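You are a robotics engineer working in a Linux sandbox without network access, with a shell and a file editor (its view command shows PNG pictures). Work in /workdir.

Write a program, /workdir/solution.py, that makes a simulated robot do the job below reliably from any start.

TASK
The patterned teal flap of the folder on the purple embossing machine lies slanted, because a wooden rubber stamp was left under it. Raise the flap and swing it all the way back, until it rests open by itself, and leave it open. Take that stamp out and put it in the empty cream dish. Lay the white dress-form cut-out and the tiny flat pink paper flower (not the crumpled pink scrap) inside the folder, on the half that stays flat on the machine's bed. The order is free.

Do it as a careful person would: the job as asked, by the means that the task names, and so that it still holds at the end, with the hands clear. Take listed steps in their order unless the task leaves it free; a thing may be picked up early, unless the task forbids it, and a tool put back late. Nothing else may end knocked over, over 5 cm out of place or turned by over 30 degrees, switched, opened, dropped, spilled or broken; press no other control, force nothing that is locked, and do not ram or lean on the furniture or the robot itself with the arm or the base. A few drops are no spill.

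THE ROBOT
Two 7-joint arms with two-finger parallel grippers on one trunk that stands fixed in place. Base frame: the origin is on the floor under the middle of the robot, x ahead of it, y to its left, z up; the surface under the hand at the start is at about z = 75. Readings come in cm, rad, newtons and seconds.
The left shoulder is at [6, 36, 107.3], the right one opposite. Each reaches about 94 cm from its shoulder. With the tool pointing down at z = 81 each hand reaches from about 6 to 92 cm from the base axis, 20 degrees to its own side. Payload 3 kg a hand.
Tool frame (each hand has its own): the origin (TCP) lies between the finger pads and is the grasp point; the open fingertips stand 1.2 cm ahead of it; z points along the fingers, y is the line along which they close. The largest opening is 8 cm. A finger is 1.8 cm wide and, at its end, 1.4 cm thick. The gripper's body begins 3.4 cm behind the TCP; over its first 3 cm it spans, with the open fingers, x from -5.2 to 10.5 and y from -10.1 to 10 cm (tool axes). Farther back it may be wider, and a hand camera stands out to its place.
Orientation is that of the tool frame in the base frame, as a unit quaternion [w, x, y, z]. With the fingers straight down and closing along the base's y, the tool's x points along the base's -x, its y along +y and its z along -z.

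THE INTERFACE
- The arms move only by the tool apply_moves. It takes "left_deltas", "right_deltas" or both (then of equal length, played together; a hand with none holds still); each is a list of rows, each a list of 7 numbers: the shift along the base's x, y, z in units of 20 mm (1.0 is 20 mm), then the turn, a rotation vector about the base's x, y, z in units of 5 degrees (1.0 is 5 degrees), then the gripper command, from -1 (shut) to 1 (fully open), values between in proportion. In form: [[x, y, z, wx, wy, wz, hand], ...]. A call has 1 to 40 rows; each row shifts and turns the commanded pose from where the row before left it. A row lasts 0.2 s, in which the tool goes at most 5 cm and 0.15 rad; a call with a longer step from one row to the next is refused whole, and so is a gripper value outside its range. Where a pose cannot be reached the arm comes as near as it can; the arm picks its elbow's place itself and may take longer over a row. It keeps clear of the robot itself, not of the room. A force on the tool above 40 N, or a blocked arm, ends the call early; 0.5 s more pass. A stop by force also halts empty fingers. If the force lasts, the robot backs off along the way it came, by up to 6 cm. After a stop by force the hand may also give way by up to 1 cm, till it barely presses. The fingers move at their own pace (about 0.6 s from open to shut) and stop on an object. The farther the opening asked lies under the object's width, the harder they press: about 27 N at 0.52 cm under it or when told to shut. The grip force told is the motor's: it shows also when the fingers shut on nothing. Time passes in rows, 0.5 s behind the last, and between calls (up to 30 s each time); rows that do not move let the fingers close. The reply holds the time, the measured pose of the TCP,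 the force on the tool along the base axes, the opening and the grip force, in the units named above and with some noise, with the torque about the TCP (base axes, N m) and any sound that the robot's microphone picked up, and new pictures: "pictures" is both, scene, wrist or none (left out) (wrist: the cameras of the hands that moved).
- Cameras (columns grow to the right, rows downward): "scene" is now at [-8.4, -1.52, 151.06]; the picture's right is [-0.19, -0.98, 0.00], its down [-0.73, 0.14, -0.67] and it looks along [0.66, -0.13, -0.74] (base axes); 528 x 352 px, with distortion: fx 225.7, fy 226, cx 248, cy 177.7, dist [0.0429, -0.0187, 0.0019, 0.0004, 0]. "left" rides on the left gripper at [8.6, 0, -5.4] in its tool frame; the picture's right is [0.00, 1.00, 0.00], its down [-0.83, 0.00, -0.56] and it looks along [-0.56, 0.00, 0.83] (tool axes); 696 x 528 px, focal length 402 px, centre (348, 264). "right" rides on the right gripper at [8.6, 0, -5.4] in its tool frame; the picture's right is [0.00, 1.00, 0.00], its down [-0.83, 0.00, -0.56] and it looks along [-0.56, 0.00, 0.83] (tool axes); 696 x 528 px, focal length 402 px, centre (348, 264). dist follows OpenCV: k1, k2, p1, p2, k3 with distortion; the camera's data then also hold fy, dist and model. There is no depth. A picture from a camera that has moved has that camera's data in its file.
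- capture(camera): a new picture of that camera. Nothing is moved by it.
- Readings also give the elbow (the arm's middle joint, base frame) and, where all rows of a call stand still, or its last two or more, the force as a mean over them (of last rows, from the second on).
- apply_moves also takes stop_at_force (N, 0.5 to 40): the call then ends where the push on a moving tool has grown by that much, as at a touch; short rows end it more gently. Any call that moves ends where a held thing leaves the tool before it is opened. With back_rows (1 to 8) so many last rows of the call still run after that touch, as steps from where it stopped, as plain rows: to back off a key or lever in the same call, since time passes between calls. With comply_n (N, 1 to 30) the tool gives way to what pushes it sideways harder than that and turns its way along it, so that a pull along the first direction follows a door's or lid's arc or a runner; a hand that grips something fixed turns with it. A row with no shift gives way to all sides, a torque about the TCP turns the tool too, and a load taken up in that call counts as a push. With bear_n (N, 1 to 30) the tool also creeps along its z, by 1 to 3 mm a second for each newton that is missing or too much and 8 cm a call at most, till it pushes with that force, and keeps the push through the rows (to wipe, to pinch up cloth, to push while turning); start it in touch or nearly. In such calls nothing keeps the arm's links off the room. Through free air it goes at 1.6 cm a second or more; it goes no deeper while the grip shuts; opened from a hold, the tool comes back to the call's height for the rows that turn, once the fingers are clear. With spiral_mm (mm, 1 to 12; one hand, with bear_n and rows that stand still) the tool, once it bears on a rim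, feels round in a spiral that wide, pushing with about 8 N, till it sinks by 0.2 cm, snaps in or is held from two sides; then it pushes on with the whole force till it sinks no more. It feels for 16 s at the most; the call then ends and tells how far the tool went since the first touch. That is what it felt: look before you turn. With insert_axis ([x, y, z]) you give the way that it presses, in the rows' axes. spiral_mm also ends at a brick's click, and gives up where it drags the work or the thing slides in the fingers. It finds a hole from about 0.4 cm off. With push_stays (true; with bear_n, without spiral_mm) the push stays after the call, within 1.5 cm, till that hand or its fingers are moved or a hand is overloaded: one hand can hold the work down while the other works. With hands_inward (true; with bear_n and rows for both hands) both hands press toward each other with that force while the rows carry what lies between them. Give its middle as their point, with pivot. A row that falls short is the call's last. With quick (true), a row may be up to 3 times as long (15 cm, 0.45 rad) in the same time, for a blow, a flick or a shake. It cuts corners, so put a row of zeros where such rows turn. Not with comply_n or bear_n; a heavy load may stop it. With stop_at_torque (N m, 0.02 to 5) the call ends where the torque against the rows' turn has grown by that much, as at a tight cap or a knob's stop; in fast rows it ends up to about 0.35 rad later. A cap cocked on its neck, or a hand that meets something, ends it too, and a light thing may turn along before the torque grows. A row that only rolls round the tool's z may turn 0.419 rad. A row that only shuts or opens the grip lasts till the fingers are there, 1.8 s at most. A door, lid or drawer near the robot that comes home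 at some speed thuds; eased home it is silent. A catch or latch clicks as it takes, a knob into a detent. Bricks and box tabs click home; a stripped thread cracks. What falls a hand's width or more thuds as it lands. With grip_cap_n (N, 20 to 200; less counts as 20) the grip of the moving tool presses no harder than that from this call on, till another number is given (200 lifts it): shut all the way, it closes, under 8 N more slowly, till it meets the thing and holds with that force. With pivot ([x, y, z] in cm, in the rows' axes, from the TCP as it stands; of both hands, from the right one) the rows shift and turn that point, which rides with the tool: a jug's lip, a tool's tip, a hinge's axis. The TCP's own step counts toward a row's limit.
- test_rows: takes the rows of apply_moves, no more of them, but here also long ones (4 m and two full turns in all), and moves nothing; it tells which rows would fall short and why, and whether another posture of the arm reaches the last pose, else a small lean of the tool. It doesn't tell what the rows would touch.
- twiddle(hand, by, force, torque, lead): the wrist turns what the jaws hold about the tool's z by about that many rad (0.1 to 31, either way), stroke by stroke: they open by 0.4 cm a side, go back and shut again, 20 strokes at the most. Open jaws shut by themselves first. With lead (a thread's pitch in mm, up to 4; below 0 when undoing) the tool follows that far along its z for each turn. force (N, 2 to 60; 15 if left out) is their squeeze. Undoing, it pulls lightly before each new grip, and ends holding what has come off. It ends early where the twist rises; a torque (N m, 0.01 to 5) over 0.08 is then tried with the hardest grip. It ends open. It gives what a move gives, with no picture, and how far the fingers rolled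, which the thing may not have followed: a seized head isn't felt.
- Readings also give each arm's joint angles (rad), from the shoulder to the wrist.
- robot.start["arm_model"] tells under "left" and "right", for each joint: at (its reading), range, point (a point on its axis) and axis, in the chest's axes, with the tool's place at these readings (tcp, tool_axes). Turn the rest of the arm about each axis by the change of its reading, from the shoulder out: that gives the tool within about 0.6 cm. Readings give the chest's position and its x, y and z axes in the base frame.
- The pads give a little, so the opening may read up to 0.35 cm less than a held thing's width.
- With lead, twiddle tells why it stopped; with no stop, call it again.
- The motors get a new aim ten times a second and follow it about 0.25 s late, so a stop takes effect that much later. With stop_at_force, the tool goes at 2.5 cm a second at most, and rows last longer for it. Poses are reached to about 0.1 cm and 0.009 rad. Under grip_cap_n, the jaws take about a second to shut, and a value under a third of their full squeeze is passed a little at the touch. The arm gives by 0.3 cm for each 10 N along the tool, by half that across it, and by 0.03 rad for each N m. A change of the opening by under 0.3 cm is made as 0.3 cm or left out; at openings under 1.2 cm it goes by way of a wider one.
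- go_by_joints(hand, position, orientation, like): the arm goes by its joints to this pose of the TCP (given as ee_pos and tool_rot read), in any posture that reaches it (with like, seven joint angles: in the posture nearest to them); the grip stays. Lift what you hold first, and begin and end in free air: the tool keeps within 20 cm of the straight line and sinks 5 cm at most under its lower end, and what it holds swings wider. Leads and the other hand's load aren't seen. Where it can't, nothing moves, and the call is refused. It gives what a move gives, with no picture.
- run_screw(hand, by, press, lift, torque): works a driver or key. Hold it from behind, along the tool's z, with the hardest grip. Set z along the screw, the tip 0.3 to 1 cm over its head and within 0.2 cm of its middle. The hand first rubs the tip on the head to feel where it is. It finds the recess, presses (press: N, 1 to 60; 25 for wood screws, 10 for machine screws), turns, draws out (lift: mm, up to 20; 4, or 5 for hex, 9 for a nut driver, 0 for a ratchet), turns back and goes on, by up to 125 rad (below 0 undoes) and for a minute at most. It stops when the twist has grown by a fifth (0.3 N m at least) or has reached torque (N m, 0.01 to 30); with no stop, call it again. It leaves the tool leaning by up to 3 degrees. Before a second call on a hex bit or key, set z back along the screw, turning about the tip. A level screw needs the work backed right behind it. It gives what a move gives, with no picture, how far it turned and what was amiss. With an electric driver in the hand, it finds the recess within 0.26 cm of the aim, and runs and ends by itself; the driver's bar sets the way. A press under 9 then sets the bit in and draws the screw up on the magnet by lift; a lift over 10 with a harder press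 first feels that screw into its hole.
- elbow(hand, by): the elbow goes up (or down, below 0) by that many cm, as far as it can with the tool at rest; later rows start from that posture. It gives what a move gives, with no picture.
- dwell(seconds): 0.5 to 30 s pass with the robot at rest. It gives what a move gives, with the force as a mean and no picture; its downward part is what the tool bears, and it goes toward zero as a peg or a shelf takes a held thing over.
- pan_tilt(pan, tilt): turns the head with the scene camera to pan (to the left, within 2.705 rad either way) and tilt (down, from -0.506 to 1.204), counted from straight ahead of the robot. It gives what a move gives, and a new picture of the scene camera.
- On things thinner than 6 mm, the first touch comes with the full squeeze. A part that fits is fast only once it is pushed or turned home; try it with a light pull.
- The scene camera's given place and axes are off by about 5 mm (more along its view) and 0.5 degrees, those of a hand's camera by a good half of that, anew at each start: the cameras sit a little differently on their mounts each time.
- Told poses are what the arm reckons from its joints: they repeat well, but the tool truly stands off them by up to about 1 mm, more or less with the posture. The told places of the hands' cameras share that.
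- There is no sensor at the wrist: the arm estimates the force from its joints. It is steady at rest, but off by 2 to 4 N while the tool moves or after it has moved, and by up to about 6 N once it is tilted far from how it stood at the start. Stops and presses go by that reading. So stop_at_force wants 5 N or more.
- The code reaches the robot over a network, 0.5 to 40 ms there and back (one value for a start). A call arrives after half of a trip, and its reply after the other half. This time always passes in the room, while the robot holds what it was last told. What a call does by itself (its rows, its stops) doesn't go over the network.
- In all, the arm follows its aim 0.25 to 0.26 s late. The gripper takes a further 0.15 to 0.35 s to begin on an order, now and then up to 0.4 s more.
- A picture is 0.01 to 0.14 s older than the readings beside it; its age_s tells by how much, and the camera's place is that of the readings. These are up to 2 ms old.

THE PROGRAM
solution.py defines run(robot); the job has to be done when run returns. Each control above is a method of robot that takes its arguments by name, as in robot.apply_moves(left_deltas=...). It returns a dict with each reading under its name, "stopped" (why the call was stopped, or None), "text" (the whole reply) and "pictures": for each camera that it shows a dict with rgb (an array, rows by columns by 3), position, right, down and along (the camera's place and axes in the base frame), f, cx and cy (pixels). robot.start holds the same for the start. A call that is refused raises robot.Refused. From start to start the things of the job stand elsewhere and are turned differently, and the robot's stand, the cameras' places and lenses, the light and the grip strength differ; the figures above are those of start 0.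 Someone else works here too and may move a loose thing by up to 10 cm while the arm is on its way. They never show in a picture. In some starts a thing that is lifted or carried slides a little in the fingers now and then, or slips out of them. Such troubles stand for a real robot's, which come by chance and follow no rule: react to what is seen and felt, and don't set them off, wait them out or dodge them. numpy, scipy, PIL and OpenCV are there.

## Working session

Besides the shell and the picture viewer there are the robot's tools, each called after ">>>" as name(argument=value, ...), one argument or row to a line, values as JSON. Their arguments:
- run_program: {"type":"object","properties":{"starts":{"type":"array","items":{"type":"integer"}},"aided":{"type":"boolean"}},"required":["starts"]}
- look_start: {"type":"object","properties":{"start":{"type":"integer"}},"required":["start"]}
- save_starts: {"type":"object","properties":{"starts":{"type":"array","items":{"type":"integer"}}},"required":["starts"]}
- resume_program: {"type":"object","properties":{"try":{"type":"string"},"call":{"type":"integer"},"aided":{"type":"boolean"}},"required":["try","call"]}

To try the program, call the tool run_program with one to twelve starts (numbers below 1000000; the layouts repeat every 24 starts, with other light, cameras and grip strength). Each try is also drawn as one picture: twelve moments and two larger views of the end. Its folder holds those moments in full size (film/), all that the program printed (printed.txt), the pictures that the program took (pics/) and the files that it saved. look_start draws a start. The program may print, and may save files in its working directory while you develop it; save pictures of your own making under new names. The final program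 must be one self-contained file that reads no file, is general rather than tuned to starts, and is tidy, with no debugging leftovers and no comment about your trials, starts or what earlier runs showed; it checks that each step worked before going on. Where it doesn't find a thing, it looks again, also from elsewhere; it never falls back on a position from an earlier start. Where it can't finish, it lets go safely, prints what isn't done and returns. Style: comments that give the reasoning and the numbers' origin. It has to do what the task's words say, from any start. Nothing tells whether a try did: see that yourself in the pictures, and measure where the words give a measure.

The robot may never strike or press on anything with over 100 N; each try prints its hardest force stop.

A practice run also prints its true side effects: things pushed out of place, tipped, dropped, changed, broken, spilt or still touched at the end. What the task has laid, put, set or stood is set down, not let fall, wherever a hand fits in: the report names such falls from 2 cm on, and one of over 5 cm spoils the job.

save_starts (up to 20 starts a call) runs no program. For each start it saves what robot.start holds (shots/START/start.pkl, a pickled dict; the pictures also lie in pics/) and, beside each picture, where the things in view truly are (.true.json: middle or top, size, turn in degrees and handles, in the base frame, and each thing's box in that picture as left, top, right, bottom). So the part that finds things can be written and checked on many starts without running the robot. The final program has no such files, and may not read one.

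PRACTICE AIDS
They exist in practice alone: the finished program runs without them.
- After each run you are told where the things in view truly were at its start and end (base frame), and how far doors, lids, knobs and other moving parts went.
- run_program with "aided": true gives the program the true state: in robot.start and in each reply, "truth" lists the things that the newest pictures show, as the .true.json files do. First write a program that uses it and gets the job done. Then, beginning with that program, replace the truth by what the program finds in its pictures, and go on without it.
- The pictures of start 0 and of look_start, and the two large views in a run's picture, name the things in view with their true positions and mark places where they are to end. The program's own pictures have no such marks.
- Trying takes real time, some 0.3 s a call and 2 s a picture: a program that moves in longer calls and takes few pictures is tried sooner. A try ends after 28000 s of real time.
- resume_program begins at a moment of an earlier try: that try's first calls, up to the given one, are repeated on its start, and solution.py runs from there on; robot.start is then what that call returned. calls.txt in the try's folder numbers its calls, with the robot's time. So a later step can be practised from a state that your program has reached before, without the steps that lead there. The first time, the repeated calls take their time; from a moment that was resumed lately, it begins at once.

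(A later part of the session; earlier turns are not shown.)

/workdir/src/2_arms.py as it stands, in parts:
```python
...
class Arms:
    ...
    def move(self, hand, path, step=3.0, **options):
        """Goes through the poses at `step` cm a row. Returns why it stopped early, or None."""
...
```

>>> run_program(
  starts=[0,1,7,8,13,26],
  aided=true,
)

```text
start 0: the program ran to its end; ended at 524 s after 177 calls; force stops 0; side effects: stamp hello tipped; picture: runs/017_start0/film.png
truly, at the start (base frame, cm): embossing folder lid middle [81.1, -7.2, 81.4], turned to 20.5 degrees (shut 0.0, open 150.0); rubber stamp middle [80.9, -10.5, 80.2], turned -90.0 degrees; dish top [71.0, 9.7, 75.7], turned -19.0 degrees; chipboard dress form middle [56.8, -10.0, 75.2], turned -90.0 degrees; embossing folder top [80.9, -7.5, 78.9], turned -90.0 degrees; paper flower middle [56.0, -2.0, 75.3], turned -90.0 degrees; punch lever middle [66.8, -27.5, 80.6], turned to -0.0 degrees (shut 0.0, open 20.0); bead tub middle [58.0, 9.0, 77.8], turned -90.0 degrees; circle punch middle [63.5, -29.5, 77.5], turned -90.0 degrees; card strip middle [60.5, -18.5, 75.0], turned -86.0 degrees; bead dish middle [71.0, 9.7, 76.6], turned -19.0 degrees; card kit pack middle [66.2, -42.9, 75.6], turned -110.0 degrees; paper pad middle [61.4, -45.4, 75.2], turned -110.0 degrees
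truly, at the end (base frame, cm): embossing folder lid middle [81.1, 0.0, 85.7], turned to 98.1 degrees (shut 0.0, open 150.0); rubber stamp middle [62.3, 9.8, 76.3], turned -84.0 degrees; dish top [71.0, 9.7, 75.7], turned -19.0 degrees; chipboard dress form middle [56.8, -10.0, 75.2], turned -90.0 degrees; embossing folder top [80.9, -7.5, 78.9], turned -90.0 degrees; paper flower middle [56.0, -2.0, 75.3], turned -90.0 degrees; punch lever middle [66.8, -27.5, 80.6], turned to -0.0 degrees (shut 0.0, open 20.0); circle punch middle [63.5, -29.5, 77.5], turned -90.0 degrees; card strip middle [60.5, -18.5, 75.0], turned -86.0 degrees; card blank middle [40.0, -50.0, 75.0], turned -90.0 degrees; bead tub middle [58.0, 9.3, 77.8], turned -90.0 degrees; paper pad middle [61.4, -45.4, 75.2], turned -110.0 degrees; card kit pack middle [66.2, -42.9, 75.6], turned -110.0 degrees; cream rosette middle [73.6, -42.7, 76.7]; bead dish middle [71.0, 9.7, 76.6], turned -19.0 degrees; blush rosette middle [77.2, -46.0, 78.6]
truly, parts that move: embossing folder lid turns from 0 (shut) to 150 (open) degrees: 20.5 at the start, 20.5 to 98.1 on the way, 98.1 at the end; punch lever turns from 0 (shut) to 20 (open) degrees: -0 at the start, -0 to -0 on the way, -0 at the end; embosser bed slides from 0 (shut) to 228 (open) mm: -0 at the start, -0 to -0 on the way, 0 at the end; embosser crank turns from 0 (shut) to 360 (open) degrees: -0 at the start, -0 to -0 on the way, 0 at the end; embosser roller turns from 0 (shut) to 360 (open) degrees: -0 at the start, -0 to -0 on the way, 0 at the end; punch ram slides from 0 (shut) to 16 (open) mm: -0 at the start, -0 to -0 on the way, -0 at the end
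Stopped, because 8 tries with the stamp failed. Not done, or not confirmed: lay the dress form; lay the flower; open the flap; put the stamp in the dish.

start 1: the program ran to its end; ended at 483 s after 171 calls; force stops 0; side effects: none; picture: runs/017_start1/film.png
truly, at the start (base frame, cm): embossing folder lid middle [76.1, -2.2, 81.4], turned to 20.5 degrees (shut 0.0, open 150.0); rubber stamp middle [75.9, -5.5, 80.2], turned -90.0 degrees; dish top [62.8, 16.0, 75.7], turned -83.0 degrees; chipboard dress form middle [51.8, -5.0, 75.2], turned -90.0 degrees; embossing folder top [75.9, -2.5, 78.9], turned -90.0 degrees; punch lever middle [61.8, -22.5, 80.6], turned to -0.0 degrees (shut 0.0, open 20.0); bead dish middle [62.8, 16.0, 76.6], turned -83.0 degrees; bead tub middle [53.0, 14.0, 77.8], turned -90.0 degrees; circle punch middle [58.5, -24.5, 77.5], turned -90.0 degrees; pearl paint cap middle [78.2, -45.8, 83.2], turned 10.0 degrees; embosser crank middle [88.5, -15.2, 87.7], turned to -0.0 degrees (shut 0.0, open 360.0); blush rosette middle [72.2, -41.0, 78.6]; pearl paint cap middle [76.3, -47.8, 83.2], turned -30.0 degrees; cream rosette middle [68.6, -37.7, 76.7]; card kit pack middle [61.2, -37.9, 75.6], turned -110.0 degrees; powder jar lid middle [72.8, -42.0, 77.6], turned -90.0 degrees
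truly, at the end (base frame, cm): embossing folder lid middle [76.1, 9.9, 82.4], turned to 150.0 degrees (shut 0.0, open 150.0); rubber stamp middle [63.0, 15.9, 77.4], turned -30.0 degrees; dish top [62.8, 16.0, 75.7], turned -84.0 degrees; chipboard dress form middle [74.4, -5.4, 79.0], turned -89.0 degrees; embossing folder top [75.9, -2.5, 78.9], turned -90.0 degrees; paper flower middle [72.0, -0.3, 79.1], turned -67.0 degrees; punch lever middle [61.8, -22.5, 80.6], turned to -0.0 degrees (shut 0.0, open 20.0); punch ram middle [61.5, -22.5, 78.6], slid to -0.0 (shut 0.0, open 1.6); bead tub middle [53.0, 14.0, 77.8], turned -90.0 degrees; circle punch middle [58.5, -24.5, 77.5], turned -90.0 degrees; paper pad middle [56.4, -40.4, 75.2], turned -110.0 degrees; card kit pack middle [61.2, -37.9, 75.6], turned -110.0 degrees; card blank middle [35.0, -45.0, 75.0], turned -90.0 degrees; card strip middle [55.5, -13.5, 75.0], turned -86.0 degrees; bead dish middle [62.8, 16.0, 76.6], turned -84.0 degrees; cream rosette middle [68.6, -37.7, 76.7]
truly, parts that move: embossing folder lid turns from 0 (shut) to 150 (open) degrees: 20.5 at the start, 20.5 to 150 on the way, 150 at the end; punch lever turns from 0 (shut) to 20 (open) degrees: -0 at the start, -0 to -0 on the way, -0 at the end; embosser crank turns from 0 (shut) to 360 (open) degrees: -0 at the start, -0 to 0.2 on the way, 0.2 at the end; embosser bed slides from 0 (shut) to 228 (open) mm: -0 at the start, -0 to -0 on the way, 0 at the end; embosser roller turns from 0 (shut) to 360 (open) degrees: -0 at the start, -0 to 0.1 on the way, 0.1 at the end; punch ram slides from 0 (shut) to 16 (open) mm: -0 at the start, -0 to -0 on the way, -0 at the end
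Done: the flap lies open, the stamp is in the dish, the form and the flower are in the folder.

start 7: the program ran to its end; ended at 378 s after 155 calls; force stops 0; side effects: none; picture: runs/017_start7/film.png
truly, at the start (base frame, cm): embossing folder lid middle [81.1, -12.2, 81.4], turned to 20.5 degrees (shut 0.0, open 150.0); rubber stamp middle [80.9, -15.5, 80.2], turned -90.0 degrees; dish top [75.3, 3.6, 75.7], turned 93.0 degrees; chipboard dress form middle [56.8, -15.0, 75.2], turned -90.0 degrees; embossing folder top [80.9, -12.5, 78.9], turned -90.0 degrees; paper flower middle [56.0, -7.0, 75.3], turned -90.0 degrees; punch lever middle [66.8, -32.5, 80.6], turned to -0.0 degrees (shut 0.0, open 20.0); card strip middle [60.5, -23.5, 75.0], turned -86.0 degrees; circle punch middle [63.5, -34.5, 77.5], turned -90.0 degrees; bead tub middle [58.0, 4.0, 77.8], turned -90.0 degrees; card kit pack middle [66.2, -47.9, 75.6], turned -110.0 degrees; paper pad middle [61.4, -50.4, 75.2], turned -110.0 degrees; crumpled paper scrap middle [80.4, -28.8, 76.0]; embosser bed middle [81.1, -12.5, 78.5], slid to -0.0 (shut 0.0, open 22.8); bead dish middle [75.3, 3.6, 76.6], turned 93.0 degrees; cream rosette middle [73.6, -47.7, 76.7]
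truly, at the end (base frame, cm): embossing folder lid middle [81.1, -0.1, 82.4], turned to 150.0 degrees (shut 0.0, open 150.0); rubber stamp middle [75.3, 3.6, 77.5], turned 135.0 degrees; dish top [75.3, 3.6, 75.7], turned 93.0 degrees; chipboard dress form middle [56.8, -15.0, 75.2], turned -90.0 degrees; embossing folder top [80.9, -12.5, 78.9], turned -90.0 degrees; paper flower middle [56.0, -7.0, 75.3], turned -90.0 degrees; punch lever middle [66.8, -32.5, 80.6], turned to -0.0 degrees (shut 0.0, open 20.0); card strip middle [60.5, -23.5, 75.0], turned -86.0 degrees; circle punch middle [63.5, -34.5, 77.5], turned -90.0 degrees; paper pad middle [61.4, -50.4, 75.2], turned -110.0 degrees; card blank middle [40.0, -55.0, 75.0], turned -90.0 degrees; bead tub middle [58.0, 4.0, 77.8], turned -90.0 degrees; card kit pack middle [66.2, -47.9, 75.6], turned -110.0 degrees; cream rosette middle [73.6, -47.7, 76.7]; crumpled paper scrap middle [80.4, -28.8, 76.0]
truly, parts that move: embossing folder lid turns from 0 (shut) to 150 (open) degrees: 20.5 at the start, 20.5 to 150 on the way, 150 at the end; punch lever turns from 0 (shut) to 20 (open) degrees: -0 at the start, -0 to -0 on the way, -0 at the end; embosser bed slides from 0 (shut) to 228 (open) mm: -0 at the start, -0 to 0.1 on the way, 0.1 at the end; embosser crank turns from 0 (shut) to 360 (open) degrees: -0 at the start, -0 to 0.6 on the way, 0.6 at the end; embosser roller turns from 0 (shut) to 360 (open) degrees: -0 at the start, -0 to 0.3 on the way, 0.3 at the end; punch ram slides from 0 (shut) to 16 (open) mm: -0 at the start, -0 to -0 on the way, -0 at the end
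Stopped, because the dish is not to be seen. Not done, or not confirmed: lay the dress form; lay the flower; open the flap.

start 8: the program ran to its end; ended at 135 s after 50 calls; force stops 0; side effects: stamp hello tipped; stamp hello was dropped, not set down; picture: runs/017_start8/film.png
truly, at the start (base frame, cm): embossing folder lid middle [81.1, 7.8, 81.4], turned to 20.5 degrees (shut 0.0, open 150.0); rubber stamp middle [80.9, 4.5, 80.2], turned -90.0 degrees; dish top [65.3, 13.8, 75.7], turned 173.0 degrees; chipboard dress form middle [56.8, 5.0, 75.2], turned -90.0 degrees; embossing folder top [80.9, 7.5, 78.9], turned -90.0 degrees; paper flower middle [56.0, 13.0, 75.3], turned -90.0 degrees; bead tub middle [58.0, 24.0, 77.8], turned -90.0 degrees; punch lever middle [66.8, -12.5, 80.6], turned to -0.0 degrees (shut 0.0, open 20.0); circle punch middle [63.5, -14.5, 77.5], turned -90.0 degrees; bead dish middle [65.3, 13.8, 76.6], turned 173.0 degrees; card strip middle [60.5, -3.5, 75.0], turned -86.0 degrees; card kit pack middle [66.2, -27.9, 75.6], turned -109.0 degrees; paper pad middle [61.4, -30.4, 75.2], turned -109.0 degrees
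truly, at the end (base frame, cm): embossing folder lid middle [81.1, 15.2, 85.6], turned to 99.7 degrees (shut 0.0, open 150.0); rubber stamp middle [66.0, 4.6, 76.3], turned -90.0 degrees; dish top [65.3, 13.8, 75.7], turned 173.0 degrees; chipboard dress form middle [56.8, 5.0, 75.2], turned -90.0 degrees; embossing folder top [80.9, 7.5, 78.9], turned -90.0 degrees; paper flower middle [56.0, 13.0, 75.3], turned -90.0 degrees; bead tub middle [58.0, 24.0, 77.8], turned -90.0 degrees; card blank middle [40.0, -35.0, 75.0], turned -90.0 degrees; paper pad middle [61.4, -30.4, 75.2], turned -109.0 degrees; card kit pack middle [66.2, -27.9, 75.6], turned -109.0 degrees; punch lever middle [66.8, -12.5, 80.6], turned to -0.0 degrees (shut 0.0, open 20.0); punch ram middle [66.5, -12.5, 78.6], slid to -0.0 (shut 0.0, open 1.6); bead dish middle [65.3, 13.8, 76.6], turned 173.0 degrees; circle punch middle [63.5, -14.5, 77.5], turned -90.0 degrees; cream rosette middle [73.6, -27.7, 76.7]; blush rosette middle [77.2, -31.0, 78.6]
truly, parts that move: embossing folder lid turns from 0 (shut) to 150 (open) degrees: 20.5 at the start, 20.5 to 99.7 on the way, 99.7 at the end; punch lever turns from 0 (shut) to 20 (open) degrees: -0 at the start, -0 to -0 on the way, -0 at the end; embosser bed slides from 0 (shut) to 228 (open) mm: -0 at the start, -0 to -0 on the way, 0 at the end; punch ram slides from 0 (shut) to 16 (open) mm: -0 at the start, -0 to -0 on the way, -0 at the end; embosser crank turns from 0 (shut) to 360 (open) degrees: -0 at the start, -0 to -0 on the way, 0 at the end; embosser roller turns from 0 (shut) to 360 (open) degrees: -0 at the start, -0 to -0 on the way, 0 at the end
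Stopped, because no hand gets at the stamp. Not done, or not confirmed: lay the dress form; lay the flower; open the flap; put the stamp in the dish.

start 13: the program ran to its end; ended at 548 s after 191 calls; force stops 0; side effects: dress form is still touched; picture: runs/017_start13/film.png
truly, at the start (base frame, cm): embossing folder lid middle [76.1, -7.2, 81.4], turned to 20.5 degrees (shut 0.0, open 150.0); rubber stamp middle [75.9, -10.5, 80.2], turned -90.0 degrees; dish top [65.2, 10.0, 75.7], turned -82.0 degrees; chipboard dress form middle [51.8, -10.0, 75.2], turned -90.0 degrees; embossing folder top [75.9, -7.5, 78.9], turned -90.0 degrees; paper flower middle [51.0, -2.0, 75.3], turned -90.0 degrees; punch lever middle [61.8, -27.5, 80.6], turned to -0.0 degrees (shut 0.0, open 20.0); circle punch middle [58.5, -29.5, 77.5], turned -90.0 degrees; bead tub middle [53.0, 9.0, 77.8], turned -90.0 degrees; card strip middle [55.5, -18.5, 75.0], turned -86.0 degrees; card kit pack middle [61.2, -42.9, 75.6], turned -110.0 degrees; paper pad middle [56.4, -45.4, 75.2], turned -110.0 degrees; bead dish middle [65.2, 10.0, 76.6], turned -82.0 degrees; cream rosette middle [68.6, -42.7, 76.7]; blush rosette middle [72.2, -46.0, 78.6]; crumpled paper scrap middle [75.4, -23.8, 76.0]
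truly, at the end (base frame, cm): embossing folder lid middle [76.1, 4.9, 82.4], turned to 150.0 degrees (shut 0.0, open 150.0); rubber stamp middle [65.3, 10.1, 77.4], turned 60.0 degrees; dish top [65.2, 10.0, 75.7], turned -82.0 degrees; chipboard dress form middle [48.6, -32.8, 102.2], turned -96.0 degrees; embossing folder top [75.9, -7.5, 78.9], turned -90.0 degrees; paper flower middle [51.0, -2.0, 75.3], turned -90.0 degrees; punch lever middle [61.8, -27.5, 80.6], turned to -0.0 degrees (shut 0.0, open 20.0); circle punch middle [58.5, -29.5, 77.5], turned -90.0 degrees; card strip middle [55.5, -18.5, 75.0], turned -86.0 degrees; paper pad middle [56.4, -45.4, 75.2], turned -110.0 degrees; bead tub middle [53.0, 9.0, 77.8], turned -90.0 degrees; card kit pack middle [61.2, -42.9, 75.6], turned -110.0 degrees; card blank middle [35.0, -50.0, 75.0], turned -90.0 degrees; cream rosette middle [68.6, -42.7, 76.7]; bead dish middle [65.2, 10.0, 76.6], turned -82.0 degrees; blush rosette middle [72.2, -46.0, 78.6]
truly, parts that move: embossing folder lid turns from 0 (shut) to 150 (open) degrees: 20.5 at the start, 20.5 to 150 on the way, 150 at the end; punch lever turns from 0 (shut) to 20 (open) degrees: -0 at the start, -0 to -0 on the way, -0 at the end; embosser bed slides from 0 (shut) to 228 (open) mm: -0 at the start, -0 to -0 on the way, 0 at the end; embosser crank turns from 0 (shut) to 360 (open) degrees: -0 at the start, -0 to -0 on the way, 0 at the end; punch ram slides from 0 (shut) to 16 (open) mm: -0 at the start, -0 to -0 on the way, -0 at the end; embosser roller turns from 0 (shut) to 360 (open) degrees: -0 at the start, -0 to -0 on the way, 0 at the end
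Stopped, because the form is not to be seen. Not done, or not confirmed: lay the flower; lay the dress form.

start 26: the program ran to its end; ended at 143 s after 46 calls; force stops 0; side effects: none; picture: runs/017_start26/film.png
truly, at the start (base frame, cm): embossing folder lid middle [76.1, -2.2, 81.4], turned to 20.5 degrees (shut 0.0, open 150.0); rubber stamp middle [75.9, -5.5, 80.2], turned -90.0 degrees; dish top [63.4, 14.8, 75.7], turned -167.0 degrees; chipboard dress form middle [51.8, -5.0, 75.2], turned -90.0 degrees; embossing folder top [75.9, -2.5, 78.9], turned -90.0 degrees; paper flower middle [51.0, 3.0, 75.3], turned -90.0 degrees; punch lever middle [61.8, -22.5, 80.6], turned to -0.0 degrees (shut 0.0, open 20.0); embosser crank middle [88.5, -15.2, 87.7], turned to -0.0 degrees (shut 0.0, open 360.0); circle punch middle [58.5, -24.5, 77.5], turned -90.0 degrees; crumpled paper scrap middle [75.4, -18.8, 76.0]; card strip middle [55.5, -13.5, 75.0], turned -86.0 degrees; embosser bed middle [76.1, -2.5, 78.5], slid to -0.0 (shut 0.0, open 22.8); rinse glass middle [85.0, -23.0, 79.3], turned -90.0 degrees; cream rosette middle [68.6, -37.7, 76.7]; blush rosette middle [72.2, -41.0, 78.6]; card kit pack middle [61.2, -37.9, 75.6], turned -110.0 degrees
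truly, at the end (base frame, cm): embossing folder lid middle [76.1, 4.9, 85.7], turned to 97.3 degrees (shut 0.0, open 150.0); rubber stamp middle [58.6, 10.7, 76.3], turned -65.0 degrees; dish top [63.4, 14.9, 75.7], turned -168.0 degrees; chipboard dress form middle [51.8, -5.0, 75.2], turned -90.0 degrees; embossing folder top [75.9, -2.5, 78.9], turned -90.0 degrees; paper flower middle [51.0, 3.0, 75.3], turned -90.0 degrees; punch lever middle [61.8, -22.5, 80.6], turned to -0.0 degrees (shut 0.0, open 20.0); punch ram middle [61.5, -22.5, 78.6], slid to -0.0 (shut 0.0, open 1.6); bead tub middle [53.0, 14.0, 77.8], turned -90.0 degrees; circle punch middle [58.5, -24.5, 77.5], turned -90.0 degrees; paper pad middle [56.4, -40.4, 75.2], turned -110.0 degrees; card kit pack middle [61.2, -37.9, 75.6], turned -110.0 degrees; card blank middle [35.0, -45.0, 75.0], turned -90.0 degrees; card strip middle [55.5, -13.5, 75.0], turned -86.0 degrees; bead dish middle [63.4, 14.9, 76.6], turned -168.0 degrees; cream rosette middle [68.6, -37.7, 76.7]
truly, parts that move: embossing folder lid turns from 0 (shut) to 150 (open) degrees: 20.5 at the start, 20.5 to 97.3 on the way, 97.3 at the end; punch lever turns from 0 (shut) to 20 (open) degrees: -0 at the start, -0 to -0 on the way, -0 at the end; embosser crank turns from 0 (shut) to 360 (open) degrees: -0 at the start, -0 to -0 on the way, 0 at the end; embosser bed slides from 0 (shut) to 228 (open) mm: -0 at the start, -0 to -0 on the way, 0 at the end; embosser roller turns from 0 (shut) to 360 (open) degrees: -0 at the start, -0 to -0 on the way, 0 at the end; punch ram slides from 0 (shut) to 16 (open) mm: -0 at the start, -0 to -0 on the way, -0 at the end
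Stopped, because no hand gets at the stamp. Not done, or not confirmed: lay the dress form; lay the flower; open the flap; put the stamp in the dish.
```

```bash
cd /workdir; cat > dev/log.sh <<'EOF'
grep -vE "machine|find dish|survey|find (form|flower) 3|rival 0.00 None *$|true move.*(9[0-9]|10[0-9])\.[0-9]\] [-0-9.]+ [0-9]+$" runs/$1/out.txt | awk -v t=${2:-0} '$1>=t' | sed -E 's/np.float64//g; s/array//g; s/ +/ /g; s/ cpu [0-9]$//; s/(\.[0-9]{2})[0-9]+/\1/g' | cut -c1-165 | head -${3:-30}
EOF
echo == 0; bash dev/log.sh 017_start0 80 22; echo == 7; bash dev/log.sh 017_start7 80 40; echo == 8;  bash dev/log.sh 017_start8 80 8; echo == 26; bash dev/log.sh 017_start26 90 8; echo == 13; bash dev/log.sh 017_start13 380 12
```

```text
== 0
80 pick (True, 5.83, 26.6, None)
88 DROP stamp dish 4.73 [-14.74 10.44 83.03]
96 true move rubber stamp [80.9, -10.5, 80.2] -> [62.3, 9.8, 76.3] -84.0 180
100 tumbled stamp 3 ('fit 0.38', 180, -172, (3.2, 5.8), ([ 0.15, -0.11, -0.21])) (([-18.84, 10.85, 76.3 ]), -84.0, 180)
117 tumbled stamp 5 ('fit 0.30', -180, 8, (3.2, 5.8), ([ 0.17, -0.14, -0.13])) (([-18.84, 10.85, 76.3 ]), -84.0, 180)
117 fetch ('stamp', 'dish', (99.0), None)
117 fetch ('stamp', 'dish', 150.0, None)
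117 fetch ('stamp', 'folder', (99.0), ('right', ([ 61.97, 9.59, 76.86, 187.64, 3.32, -24.78]), 5.8))
141 touch right [61.97 9.58 78.54] F [-1.7, 0.8, 1.7]
142 touch right [61.96 9.6 78.54] F [-1.2, -0.5, 0.3]
144 touch right [62. 9.61 78.61] F [-1.5, -0.8, 0.5]
146 pick (False, 8.0, 0.0, None)
158 tumbled stamp 3 ('fit 0.30', -180, 3, (3.2, 5.8), ([ 0.15, -0.39, 0.43])) (([-18.84, 10.85, 76.3 ]), -84.0, 180)
174 tumbled stamp 5 ('fit 0.30', 180, -172, (3.2, 5.8), ([ 0.17, -0.12, -0.18])) (([-18.84, 10.85, 76.3 ]), -84.0, 180)
174 fetch ('stamp', 'dish', (99.0), None)
174 fetch ('stamp', 'dish', 150.0, None)
174 fetch ('stamp', 'folder', (99.0), ('right', ([ 61.97, 9.61, 76.8 , 187.7 , 3.35, -24.77]), 5.8))
195 touch right [62.05 9.56 78.56] F [-3.1, -0.4, -0.6]
197 touch right [62. 9.64 78.57] F [-3.7, -0.5, 0.3]
199 touch right [61.96 9.59 78.61] F [-2.2, 1.4, -0.2]
201 pick (False, 8.0, 0.1, None)
213 tumbled stamp 3 ('fit 0.36', -180, 8, (3.2, 5.8), ([ 0.13, -0.16, -0.09])) (([-18.84, 10.85, 76.3 ]), -84.0, 180)
== 7
85 true move rubber stamp [80.9, -15.5, 80.2] -> [80.5, -15.2, 80.2] -91.0 0
89 find stamp 3 pic 9 fit 0.62 rival 0.17 (([ 80.45, -15.33, 78.9 ]), 90) [-0.05 -0.13 0. ]
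89 fetch ('stamp', 'dish', (99.0), ('right', ([ 80.35, -15.5 , 81.58, 0. , 8. , -5. ]), 5.8))
105 find stamp 1 pic 10 fit 0.56 rival 0.22 (([ 80.37, -15.25, 78.9 ]), 90) [-0.13 -0.05 0. ]
115 pick (True, 5.81, 42.0, None)
119 DROP stamp a -9.19 [-9.24 -9.16 83.18]
127 true move rubber stamp [80.5, -15.2, 80.2] -> [59.1, -13.5, 76.9] -98.0 89
131 tumbled stamp 3 ('fit 0.26', 90, 172, (3.2, 5.8), ([0.01, 0. , 0.2 ])) (([-21.95, -7.43, 76.9 ]), -98.0, 89)
148 tumbled stamp 5 ('fit 0.28', 90, 172, (3.2, 5.8), ([ 0.16, -0.09, -0.04])) (([-21.95, -7.43, 76.9 ]), -98.0, 89)
148 fetch ('stamp', 'dish', (99.0), None)
148 fetch ('stamp', 'dish', 150.0, None)
148 fetch ('stamp', 'folder', (99.0), ('right', ([ 59.94, -13.69, 77.74, -8.36, 5.09, 34.63]), 5.8))
171 pick (True, 5.75, 42.3, None)
181 touch right [ 77.5 -15. 81.76] F [-0.7, -0.9, 1.8]
184 set_down (([ 77.53, -15.04, 81.62, 29.77, 17.38, -30.38]), 5.75)
189 true move rubber stamp [59.1, -13.5, 76.9] -> [77.5, -14.9, 80.2] -61.0 0
193 find stamp 3 pic 18 fit 0.61 rival 0.15 (([ 77.45, -15.05, 78.9 ]), 118) [-0.05 -0.15 0. ]
193 fetch ('stamp', 'dish', (99.0), ('right', ([ 77.26, -15.34, 81.55, 28. , 14.11, -9.49]), 5.8)) cpu 18
221 find stamp 1 pic 19 fit 0.57 rival 0.22 (([ 77.45, -15.05, 78.9 ]), 120) [-0.05 -0.15 0. ]
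232 pick (True, 5.81, 41.8, None)
233 MOVE right stopped in row 1 (right hand): the held thing left the tool; the commanded pose is now the measured off [10.15 -0.13 -0.05 0. 0.06 -0.22]
240 true move rubber stamp [77.5, -14.9, 80.2] -> [76.5, -13.8, 80.2] -68.0 0
244 find stamp 3 pic 22 fit 0.64 rival 0.14 (([ 76.53, -13.93, 78.9 ]), 112) [ 0.03 -0.13 0. ]
244 fetch ('stamp', 'dish', (99.0), ('right', ([ 76.57, -14.03, 81.6 , 112. , 4.64, 1.87]), 3.2)) cpu 16
272 find stamp 1 pic 23 fit 0.56 rival 0.14 (([ 76.65, -13.85, 78.9 ]), 112) [ 0.15 -0.05 0. ]
282 pick (True, 3.09, 42.0, None)
292 true move rubber stamp [76.5, -13.8, 80.2] -> [75.4, 3.4, 80.8] 135.0 1
298 set_down (([ 75.18, 3.78, 79.53, -45. , -3.54, -3.54]), 3.09)
303 true move rubber stamp [75.4, 3.4, 80.8] -> [75.3, 3.6, 77.5] 135.0 2
307 find stamp 3 pic 27 fit 0.42 rival 0.19 (([75.33, 3.5 , 76.2 ]), 134) [ 0.03 -0.1 0.1 ]
307 swing (150.0, ('left', ([78.09, -4.25, 90.95, 0.4 , -8.97, -8. ]), ([ 78.12, 4.34, 85.05, 0.4 , -34.99, -1.99])))
375 Stopped, because the dish is not to be seen. Not done, or not confirmed: lay the dress form; lay the flower; open the flap.
== 8
87 pick (True, 5.81, 41.7, None)
91 DROP stamp a -10.56 [-10.59 -9.66 83.2 ]
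99 true move rubber stamp [80.9, 4.5, 80.2] -> [66.0, 4.6, 76.3] -90.0 180
103 tumbled stamp 3 ('fit 0.41', 180, -2, (3.2, 5.8), ([ 0.05, -0.09, 0.09])) (([-15.04, -9.21, 76.3 ]), -90.0, 180)
120 tumbled stamp 5 ('fit 0.38', 180, -1, (3.2, 5.8), ([ 0.08, -0.16, -0.05])) (([-15.04, -9.21, 76.3 ]), -90.0, 180)
120 fetch ('stamp', 'dish', (100.0), None)
120 fetch ('stamp', 'dish', 150.0, None)
120 fetch ('stamp', 'folder', (100.0), None)
== 26
91 pick (True, 5.81, 43.2, None)
98 DROP stamp dish 4.19 [-14.99 7.05 82.88]
106 true move rubber stamp [75.9, -5.5, 80.2] -> [58.6, 10.7, 76.3] -65.0 0
110 find stamp 3 pic 9 fit 0.53 rival 0.19 (([58.71, 10.45, 75. ]), 116) [ 0.11 -0.25 0. ]
110 fetch ('stamp', 'dish', (98.0), None)
110 fetch ('stamp', 'dish', 150.0, None)
110 fetch ('stamp', 'folder', (98.0), None)
110 fetch ('stamp', 'folder', 150.0, None)
== 13
383 touch right [ 52.39 -10.16 76.22] F [-0.5, 0.1, 1.7]
386 pick (True, 2.41, 19.5, None)
391 DROP form a -8.07 [-8.02 -9.16 81.31]
400 true move chipboard dress form [51.8, -10.0, 75.2] -> [63.4, -10.2, 76.7] -90.0 23
404 find stamp 3 pic 33 fit 0.51 rival 0.14 (([65.36, 9.93, 76.2 ]), 58) [ 0.06 -0.17 0.4 ]
404 tumbled form 3 ('fit 0.46', 20, -2, (8.4, 2.4), ([ 0.16, -0.12, -0.23])) (([-12.77, -9.06, 76.7 ]), -90.0, 23)
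428 tumbled form 5 ('fit 0.42', 24, -1, (8.4, 2.4), ([ 0.03, -0.09, 0.04])) (([-12.77, -9.06, 76.7 ]), -90.0, 23)
428 fetch ('form', 'folder', (150.0), ('right', ([ 63.38, -10.29, 77.9 , -0.6 , -0.26, -25. ]), (2.56)))
447 pick (True, 2.51, 19.6, None)
454 touch right [ 74.84 -10.39 80.11] F [1.3, 0.7, 0.4]
458 set_down (([ 74.79, -10.39, 80.13, 0.26, 0.01, -1.19]), 2.51)
466 find stamp 3 pic 38 fit 0.52 rival 0.09 (([65.32, 9.93, 76.2 ]), 58) [ 0.02 -0.17 0.4 ]
```

```bash
cd /workdir; ls; ls dev; cat build.sh; wc -l src/*.py
```

```text
__pycache__
build.sh
dev
pics
runs
shots
solution.py
src
start0
a.png
b.png
base.py
crops.py
data.py
ed.py
fallback_015.py
geo.py
log.sh
m_left0.png
m_left1.png
m_left2.png
m_left3.png
m_right0.png
m_right1.png
m_right2.png
m_right3.png
mont.py
odd.sh
plantest.py
pt.py
replay.py
show.py
src_015
stampstudy.py
t1.py
t_att.py
t_cal.py
t_clutter.py
t_col.py
t_fallen.py
t_fing.py
t_machine.py
t_match.py
t_plan.py
t_rect.py
t_stampsil.py
t_stereo.py
t_tv.py
t_vis.py
t_why.py
truth.py
tumble.py
cd /workdir/src
cat 1_head.py 2_arms.py 3_eyes.py 4_plan.py 5_job.py > ../solution.py
[ -n "$1" ] && cat 9_dev.py >> ../solution.py
[ "$1" = drop ] && cat 9_drop.py >> ../solution.py && echo "$2" >> ../solution.py
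python3 -m py_compile ../solution.py && wc -l ../solution.py
  133 src/1_head.py
  187 src/2_arms.py
  412 src/3_eyes.py
   30 src/3_truth.py
  247 src/4_plan.py
  336 src/5_job.py
   89 src/5_job_aided.py
   68 src/9_dev.py
   38 src/9_drop.py
 1540 total
```

```bash
cd /workdir; cat src/1_head.py src/2_arms.py
```

```text
"""Open the embossing folder, put the stamp in the dish, lay the dress form and the flower inside.

The flap's hinge has enough friction to hold it near upright, and fully open the flap can overhang
the dish. So the flap is first stood upright, then the stamp is moved, then the flap is eased down
to its stop, and last the two paper things are laid on the flat half.

Lengths are in cm, angles in degrees. A hand's pose is [x, y, z, yaw, tilt_x, tilt_y]: fingers
down and closing along y, turned by yaw about the vertical, then tilted by that rotation vector.
"""
import itertools
from collections import Counter
from dataclasses import dataclass, replace

import cv2
import numpy as np
from scipy import ndimage, optimize
from scipy.spatial import cKDTree
from scipy.spatial.transform import Rotation

HANDS = ("right", "left")
UP = np.array([0.0, 0.0, 1.0])

# The arm, from robot.start["arm_model"]: upper arm and forearm span 71.9 cm at most (1 cm is
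# kept in reserve); the wrist lies 20.7 cm behind the TCP and 8.8 cm off the tool's axis.
ARM_SPAN, WRIST_BACK, WRIST_OFF = 70.9, 20.7, 8.8
TIP = 1.2                       # the fingertips stand this far ahead of the TCP
OPEN = 8.0                      # largest opening
TOUCH = 6.0                     # N; just over the error of the force reading

# Sizes of the things, measured by triangulation in the hand cameras' pictures.
TABLE = 75.0
PLATFORM = TABLE + 2.6          # the machine's white base
BED = TABLE + 3.9               # top of the folder's flat half
HINGE = BED + 0.1
FLAP_HALF, FLAP_WIDTH = 7.75, 13.0      # half its length along the hinge; hinge to free edge
FLAP_UPRIGHT, FLAP_OPEN = 101.0, 150.0  # friction holds it from 76 to 104; its stop is at 150
DISH_RADIUS, DISH_RIM = 4.5, TABLE + 3.1
# The machine as boxes (along the hinge, across it to the left, height) from the hinge's middle.
MACHINE_BOXES = (
    ((-10.0, 32.5), (-16.2, 3.0), (TABLE, PLATFORM)),       # platform
    ((-8.8, 9.0), (-14.2, 1.0), (TABLE, BED)),              # bed with the flat half
    ((8.3, 17.0), (-16.8, 3.6), (TABLE, TABLE + 12.7)),     # roller housing
    ((10.5, 14.5), (-25.0, -16.8), (TABLE + 7, TABLE + 17)),  # crank
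)


class GiveUp(Exception):
    """A step cannot be done; the message says which."""


def turn_z(angle):
    c, s = np.cos(np.radians(angle)), np.sin(np.radians(angle))
    return np.array([[c, -s, 0.0], [s, c, 0.0], [0.0, 0.0, 1.0]])


def unit(vector):
    return vector / np.linalg.norm(vector)


def wrap(angle, period=360.0):
    return (angle + period / 2) % period - period / 2


def make_pose(point, yaw=0.0, lean=0.0, side=0.0):
    """A pose whose fingers lean away from the hand's camera by `lean`, and toward the tool's y by `side`."""
    return np.array([*point, yaw, *(turn_z(yaw) @ [side, -lean, 0.0])[:2]])


def axes_of(pose):
    tilt = Rotation.from_rotvec([pose[4], pose[5], 0.0], degrees=True).as_matrix()
    return tilt @ turn_z(pose[3]) @ np.diag([-1.0, 1.0, -1.0])


def shifted(pose, shift):
    return pose + np.array([*shift, 0.0, 0.0, 0.0])


def at_height(pose, z):
    return shifted(pose, (0.0, 0.0, z - pose[2]))


def steps_along(path, step, turn):
    """The poses of a path, cut into steps of at most `step` cm and `turn` degrees."""
    poses = [path[0]]
    for a, b in zip(path, path[1:]):
        angle = abs(b[3] - a[3]) + np.linalg.norm(b[4:] - a[4:])
        n = max(1, int(np.ceil(max(np.linalg.norm(b[:3] - a[:3]) / step, angle / turn))))
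        poses += [a + (b - a) * k / n for k in range(1, n + 1)]
    return poses


@dataclass
class Machine:
    """Where the middle of the hinge is, which way it runs, and how far the flap is open."""
    x: float
    y: float
    yaw: float
    flap: float

    def to_base(self, points):
        return np.asarray(points, float) @ turn_z(self.yaw).T + [self.x, self.y, 0.0]

    def to_local(self, points):
        return (np.asarray(points, float) - [self.x, self.y, 0.0]) @ turn_z(self.yaw)

    def on_flap(self, along, radius, angle=None):
        angle = np.radians(self.flap if angle is None else angle)
        return self.to_base([along, -radius * np.cos(angle), HINGE + radius * np.sin(angle)])


@dataclass
class Thing:
    """A loose thing: the middle of its underside, the heading of its length, its size, and how well it
    fitted the pictures. One that has tumbled may lie with its front end raised by any `pitch`."""
    name: str
    foot: np.ndarray
    yaw: float
    size: tuple
    fit: float
    tumbled: bool = False
    pitch: float = 0.0

    def axes(self):
        return Rotation.from_euler("ZY", [self.yaw, -self.pitch], degrees=True).as_matrix()

    def middle(self):
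        return self.foot + self.axes()[:, 2] * self.size[2] / 2

    def box(self):
        length, breadth, height = self.size
        return (-length / 2, length / 2), (-breadth / 2, breadth / 2), (0.0, height)


# ---------------------------------------------------------------- moving the arms

class Arms:
    """Moves the hands through poses and keeps the newest readings."""

    def __init__(self, robot):
        self.robot = robot
        self.readings = robot.start
        self.opening = {hand: OPEN for hand in HANDS}
        chest = np.array(robot.start["chest position"])
        self.shoulder = {hand: chest + robot.start["arm_model"][hand]["point"][0] for hand in HANDS}

    def pose(self, hand):
        w, x, y, z = self.readings[hand + "_tool_rot"]
        return self.pose_with(hand, self.readings[hand + "_ee_pos"], Rotation.from_quat([x, y, z, w]).as_matrix())

    def pose_with(self, hand, point, axes):
        tilt = Rotation.align_vectors([axes[:, 2]], [-UP])[0]
        closing = tilt.inv().apply(axes[:, 1])
        yaw = self.unwound(hand, np.degrees(np.arctan2(-closing[0], closing[1])))
        return np.array([*point, yaw, *tilt.as_rotvec(degrees=True)[:2]])

    def width(self, hand):
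        return self.readings[hand + "_grip_width"]

    @staticmethod
    def unwound(hand, yaw):
        """The last joint turns from -209 to 119 degrees, mirrored between the arms: this is yaw
        counted the way round that the joint can go."""
        middle = 70.0 if hand == "right" else -70.0
        return middle + wrap(yaw - middle)

    def wrist(self, hand, pose):
        along = axes_of(pose)[:, 2]
        behind = pose[:3] - WRIST_BACK * along
        out = behind - self.shoulder[hand]
        out -= (out @ along) * along
        return behind - WRIST_OFF * out / np.linalg.norm(out)

    def reaches(self, hand, pose):
        arm = self.wrist(hand, pose) - self.shoulder[hand]
        twist = (pose[3] - np.degrees(np.arctan2(arm[1], arm[0]))) * (1 if hand == "right" else -1)
        return 30.0 < np.linalg.norm(arm) < ARM_SPAN and -95.0 < twist < 185.0

    def move(self, hand, path, step=3.0, **options):
        """Goes through the poses at `step` cm a row. Returns why it stopped early, or None."""
        poses = steps_along([self.pose(hand), *path], step, turn=7.0)
        rows = []
        for a, b in zip(poses, poses[1:]):
            turn = Rotation.from_matrix(axes_of(b) @ axes_of(a).T).as_rotvec(degrees=True)
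            rows.append([*(b[:3] - a[:3]) / 2.0, *turn / 5.0])
        for first in range(0, len(rows), 40):
            if self._send(hand, rows[first:first + 40], **options):
                break
        return self.readings["stopped"]

    def grip(self, hand, opening, **options):
        self.opening[hand] = float(np.clip(opening, 0.0, OPEN))
        self._send(hand, [[0.0] * 6] * 3, **options)

    def _send(self, hand, rows, **options):
        command = self.opening[hand] / 4.0 - 1.0
        rows = [[float(v) for v in row] + [command] for row in rows]
        self.readings = self.robot.apply_moves(**{hand + "_deltas": rows}, **options)
        return self.readings["stopped"]


# ---------------------------------------------------------------- keeping clear

def box_skin(x, y, z, spacing=0.8):
    """Points on the faces of a box."""
    ticks = [np.linspace(low, high, int(np.ceil((high - low) / spacing)) + 1) for low, high in (x, y, z)]
    grid = np.stack(np.meshgrid(*ticks, indexing="ij"), -1)
    skin = np.ones(grid.shape[:3], bool)
    skin[1:-1, 1:-1, 1:-1] = False
    return grid[skin]


def box_distance(points, box):
    low, high = np.array(box).T
    over = np.maximum(low - points, points - high)
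    return np.linalg.norm(np.maximum(over, 0.0), axis=-1) + np.minimum(over.max(-1), 0.0)


def finger_boxes(opening):
    """Pad and shank of each finger, in the tool's axes."""
    parts = (((0.0, 1.4), (-0.9, TIP)), ((0.4, 2.6), (-3.4, -0.9)))
    return [((-0.95, 0.95), tuple(sorted(side * (opening / 2 + y) for y in ys)), z)
            for side in (-1, 1) for ys, z in parts]


# The gripper in its own axes, within the given bounds, as the other hand's camera shows it.
GRIPPER = np.vstack([box_skin(*box) for box in (
    ((-2.2, 2.2), (-10.1, 10.1), (-6.0, -3.4)),     # body, slim near the fingers
    ((-3.1, 3.1), (-10.3, 10.3), (-10.5, -6.0)),
    ((-4.5, 4.5), (-4.5, 4.5), (-17.0, -10.5)),     # flange
    ((-5.2, -2.8), (-1.6, 1.6), (-8.3, -3.4)),      # box on its back
    ((7.0, 10.6), (-1.6, 1.6), (-8.0, -3.4)),       # camera
    ((3.1, 7.0), (-1.0, 1.0), (-9.5, -5.5)),        # camera bracket
)])
WRIST_RADIUS = 7.0


class Room:
    """What a hand has to keep clear of: table, machine, flap, dish and whatever else stands about."""

    def __init__(self, arms):
        self.arms = arms
        self.machine = None
        self.dish = None
        self.clutter = cKDTree(np.zeros((0, 3)))

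    def set_clutter(self, points):
        """Keeps the raised points that are not of the machine or the dish, as columns."""
        unknown = self.distance(points, self.machine, skip=("table", "clutter")) > 1.5
        unknown &= box_distance(self.machine.to_local(points)[:, :2], MACHINE_BOXES[0][:2]) > 1.5
        unknown &= np.linalg.norm(points[:, :2] - self.dish, axis=1) > DISH_RADIUS + 1.5
        tops = np.unique(np.round(points[unknown] * 2) / 2, axis=0)
        columns = np.vstack([tops - drop * UP for drop in range(10)])
        self.clutter = cKDTree(columns[columns[:, 2] >= TABLE])

    def unclutter(self, thing):
        """A thing that is to be taken is no obstacle."""
        own = (self.clutter.data - thing.middle()) @ turn_z(thing.yaw)
        self.clutter = cKDTree(self.clutter.data[box_distance(own[:, :2], thing.box()[:2]) > 2.5])

    def distance(self, points, machine, skip=()):
        local = machine.to_local(points)
        gaps = [box_distance(local, box) for box in MACHINE_BOXES[2 if "bed" in skip else 0:]]
        if "table" not in skip:
            gaps.append(points[:, 2] - TABLE)
        if "flap" not in skip:
            c, s = np.cos(np.radians(machine.flap)), np.sin(np.radians(machine.flap))
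            in_flap = (local - HINGE * UP) @ np.array([[1, 0, 0], [0, -c, s], [0, s, c]]).T
            gaps.append(box_distance(in_flap, ((-FLAP_HALF, FLAP_HALF), (0, FLAP_WIDTH), (-0.1, 0.1))))
            gaps.append(box_distance(in_flap, ((-1.7, 1.7), (0, FLAP_WIDTH + 0.9), (-0.1, 0.2))))
        if self.dish is not None and "dish" not in skip:
            out, over = np.linalg.norm(points[:, :2] - self.dish, axis=1) - DISH_RADIUS, points[:, 2] - DISH_RIM
            gaps.append(np.hypot(np.maximum(out, 0), np.maximum(over, 0)) + np.minimum(np.maximum(out, over), 0))
        gaps = np.min(gaps, axis=0)
        if "clutter" not in skip:
            # Plain or clear parts show no edges. So clutter counts 1 cm larger than seen, and up to
            # 2 cm beside it and 6 cm over the table the gap counts as barely enough.
            low = points[:, 2] < TABLE + 13.0
            seen = self.clutter.query(points[low], distance_upper_bound=4.0)[0] - 1.0
            beside = self.clutter.query(points[low] * (1, 1, 0) + TABLE * UP, distance_upper_bound=5.0)[0] - 2.0
            doubt = np.maximum(np.maximum(beside, points[low, 2] - TABLE - 6.0), 0.75)
            gaps[low] = np.min([gaps[low], seen, doubt], axis=0)
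        return gaps

    def in_dish(self, thing):
        return self.dish is not None and np.linalg.norm(thing.middle()[:2] - self.dish) < DISH_RADIUS - 2.5

    def clearance(self, hand, path, opening, load=None, touch=(), machine=None, enough=0.0):
        """The least gap between hand and room along the path (-inf if out of reach). `load` holds
        points of a carried thing in the tool's axes; `touch` names what fingers and load may meet.
        It ends early once the gap is under `enough`."""
        machine = machine or self.machine
        poses = steps_along(path, step=2.0, turn=10.0)
        if not all(self.arms.reaches(hand, pose) for pose in poses):
            return -np.inf
        fingers = np.vstack([box_skin(*box) for box in finger_boxes(opening)] + ([] if load is None else [load]))
        least = np.inf
        for pose in poses[::-1]:
            axes = axes_of(pose)
            least = min(least,
                        self.distance(GRIPPER @ axes.T + pose[:3], machine).min(),
                        self.distance(fingers @ axes.T + pose[:3], machine, touch).min(),
                        self.distance(self.arms.wrist(hand, pose)[None], machine)[0] - WRIST_RADIUS)
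            if least < enough:
                break
        return least


def best_option(options, clearance, wanted=1.5, least=0.7):
    """The best of (cost, option) pairs, where each cm of clearance missing to `wanted` costs 40;
    (inf, None) if none has `least`, which covers the error of what is seen and of the hand's points."""
    best, best_cost = None, np.inf
    for cost, option in sorted(options, key=lambda pair: pair[0]):
        if cost >= best_cost:
            break
        gap = clearance(option, least)
        if gap >= least and cost + 40 * max(0.0, wanted - gap) < best_cost:
            best, best_cost = option, cost + 40 * max(0.0, wanted - gap)
    return best_cost, best
```

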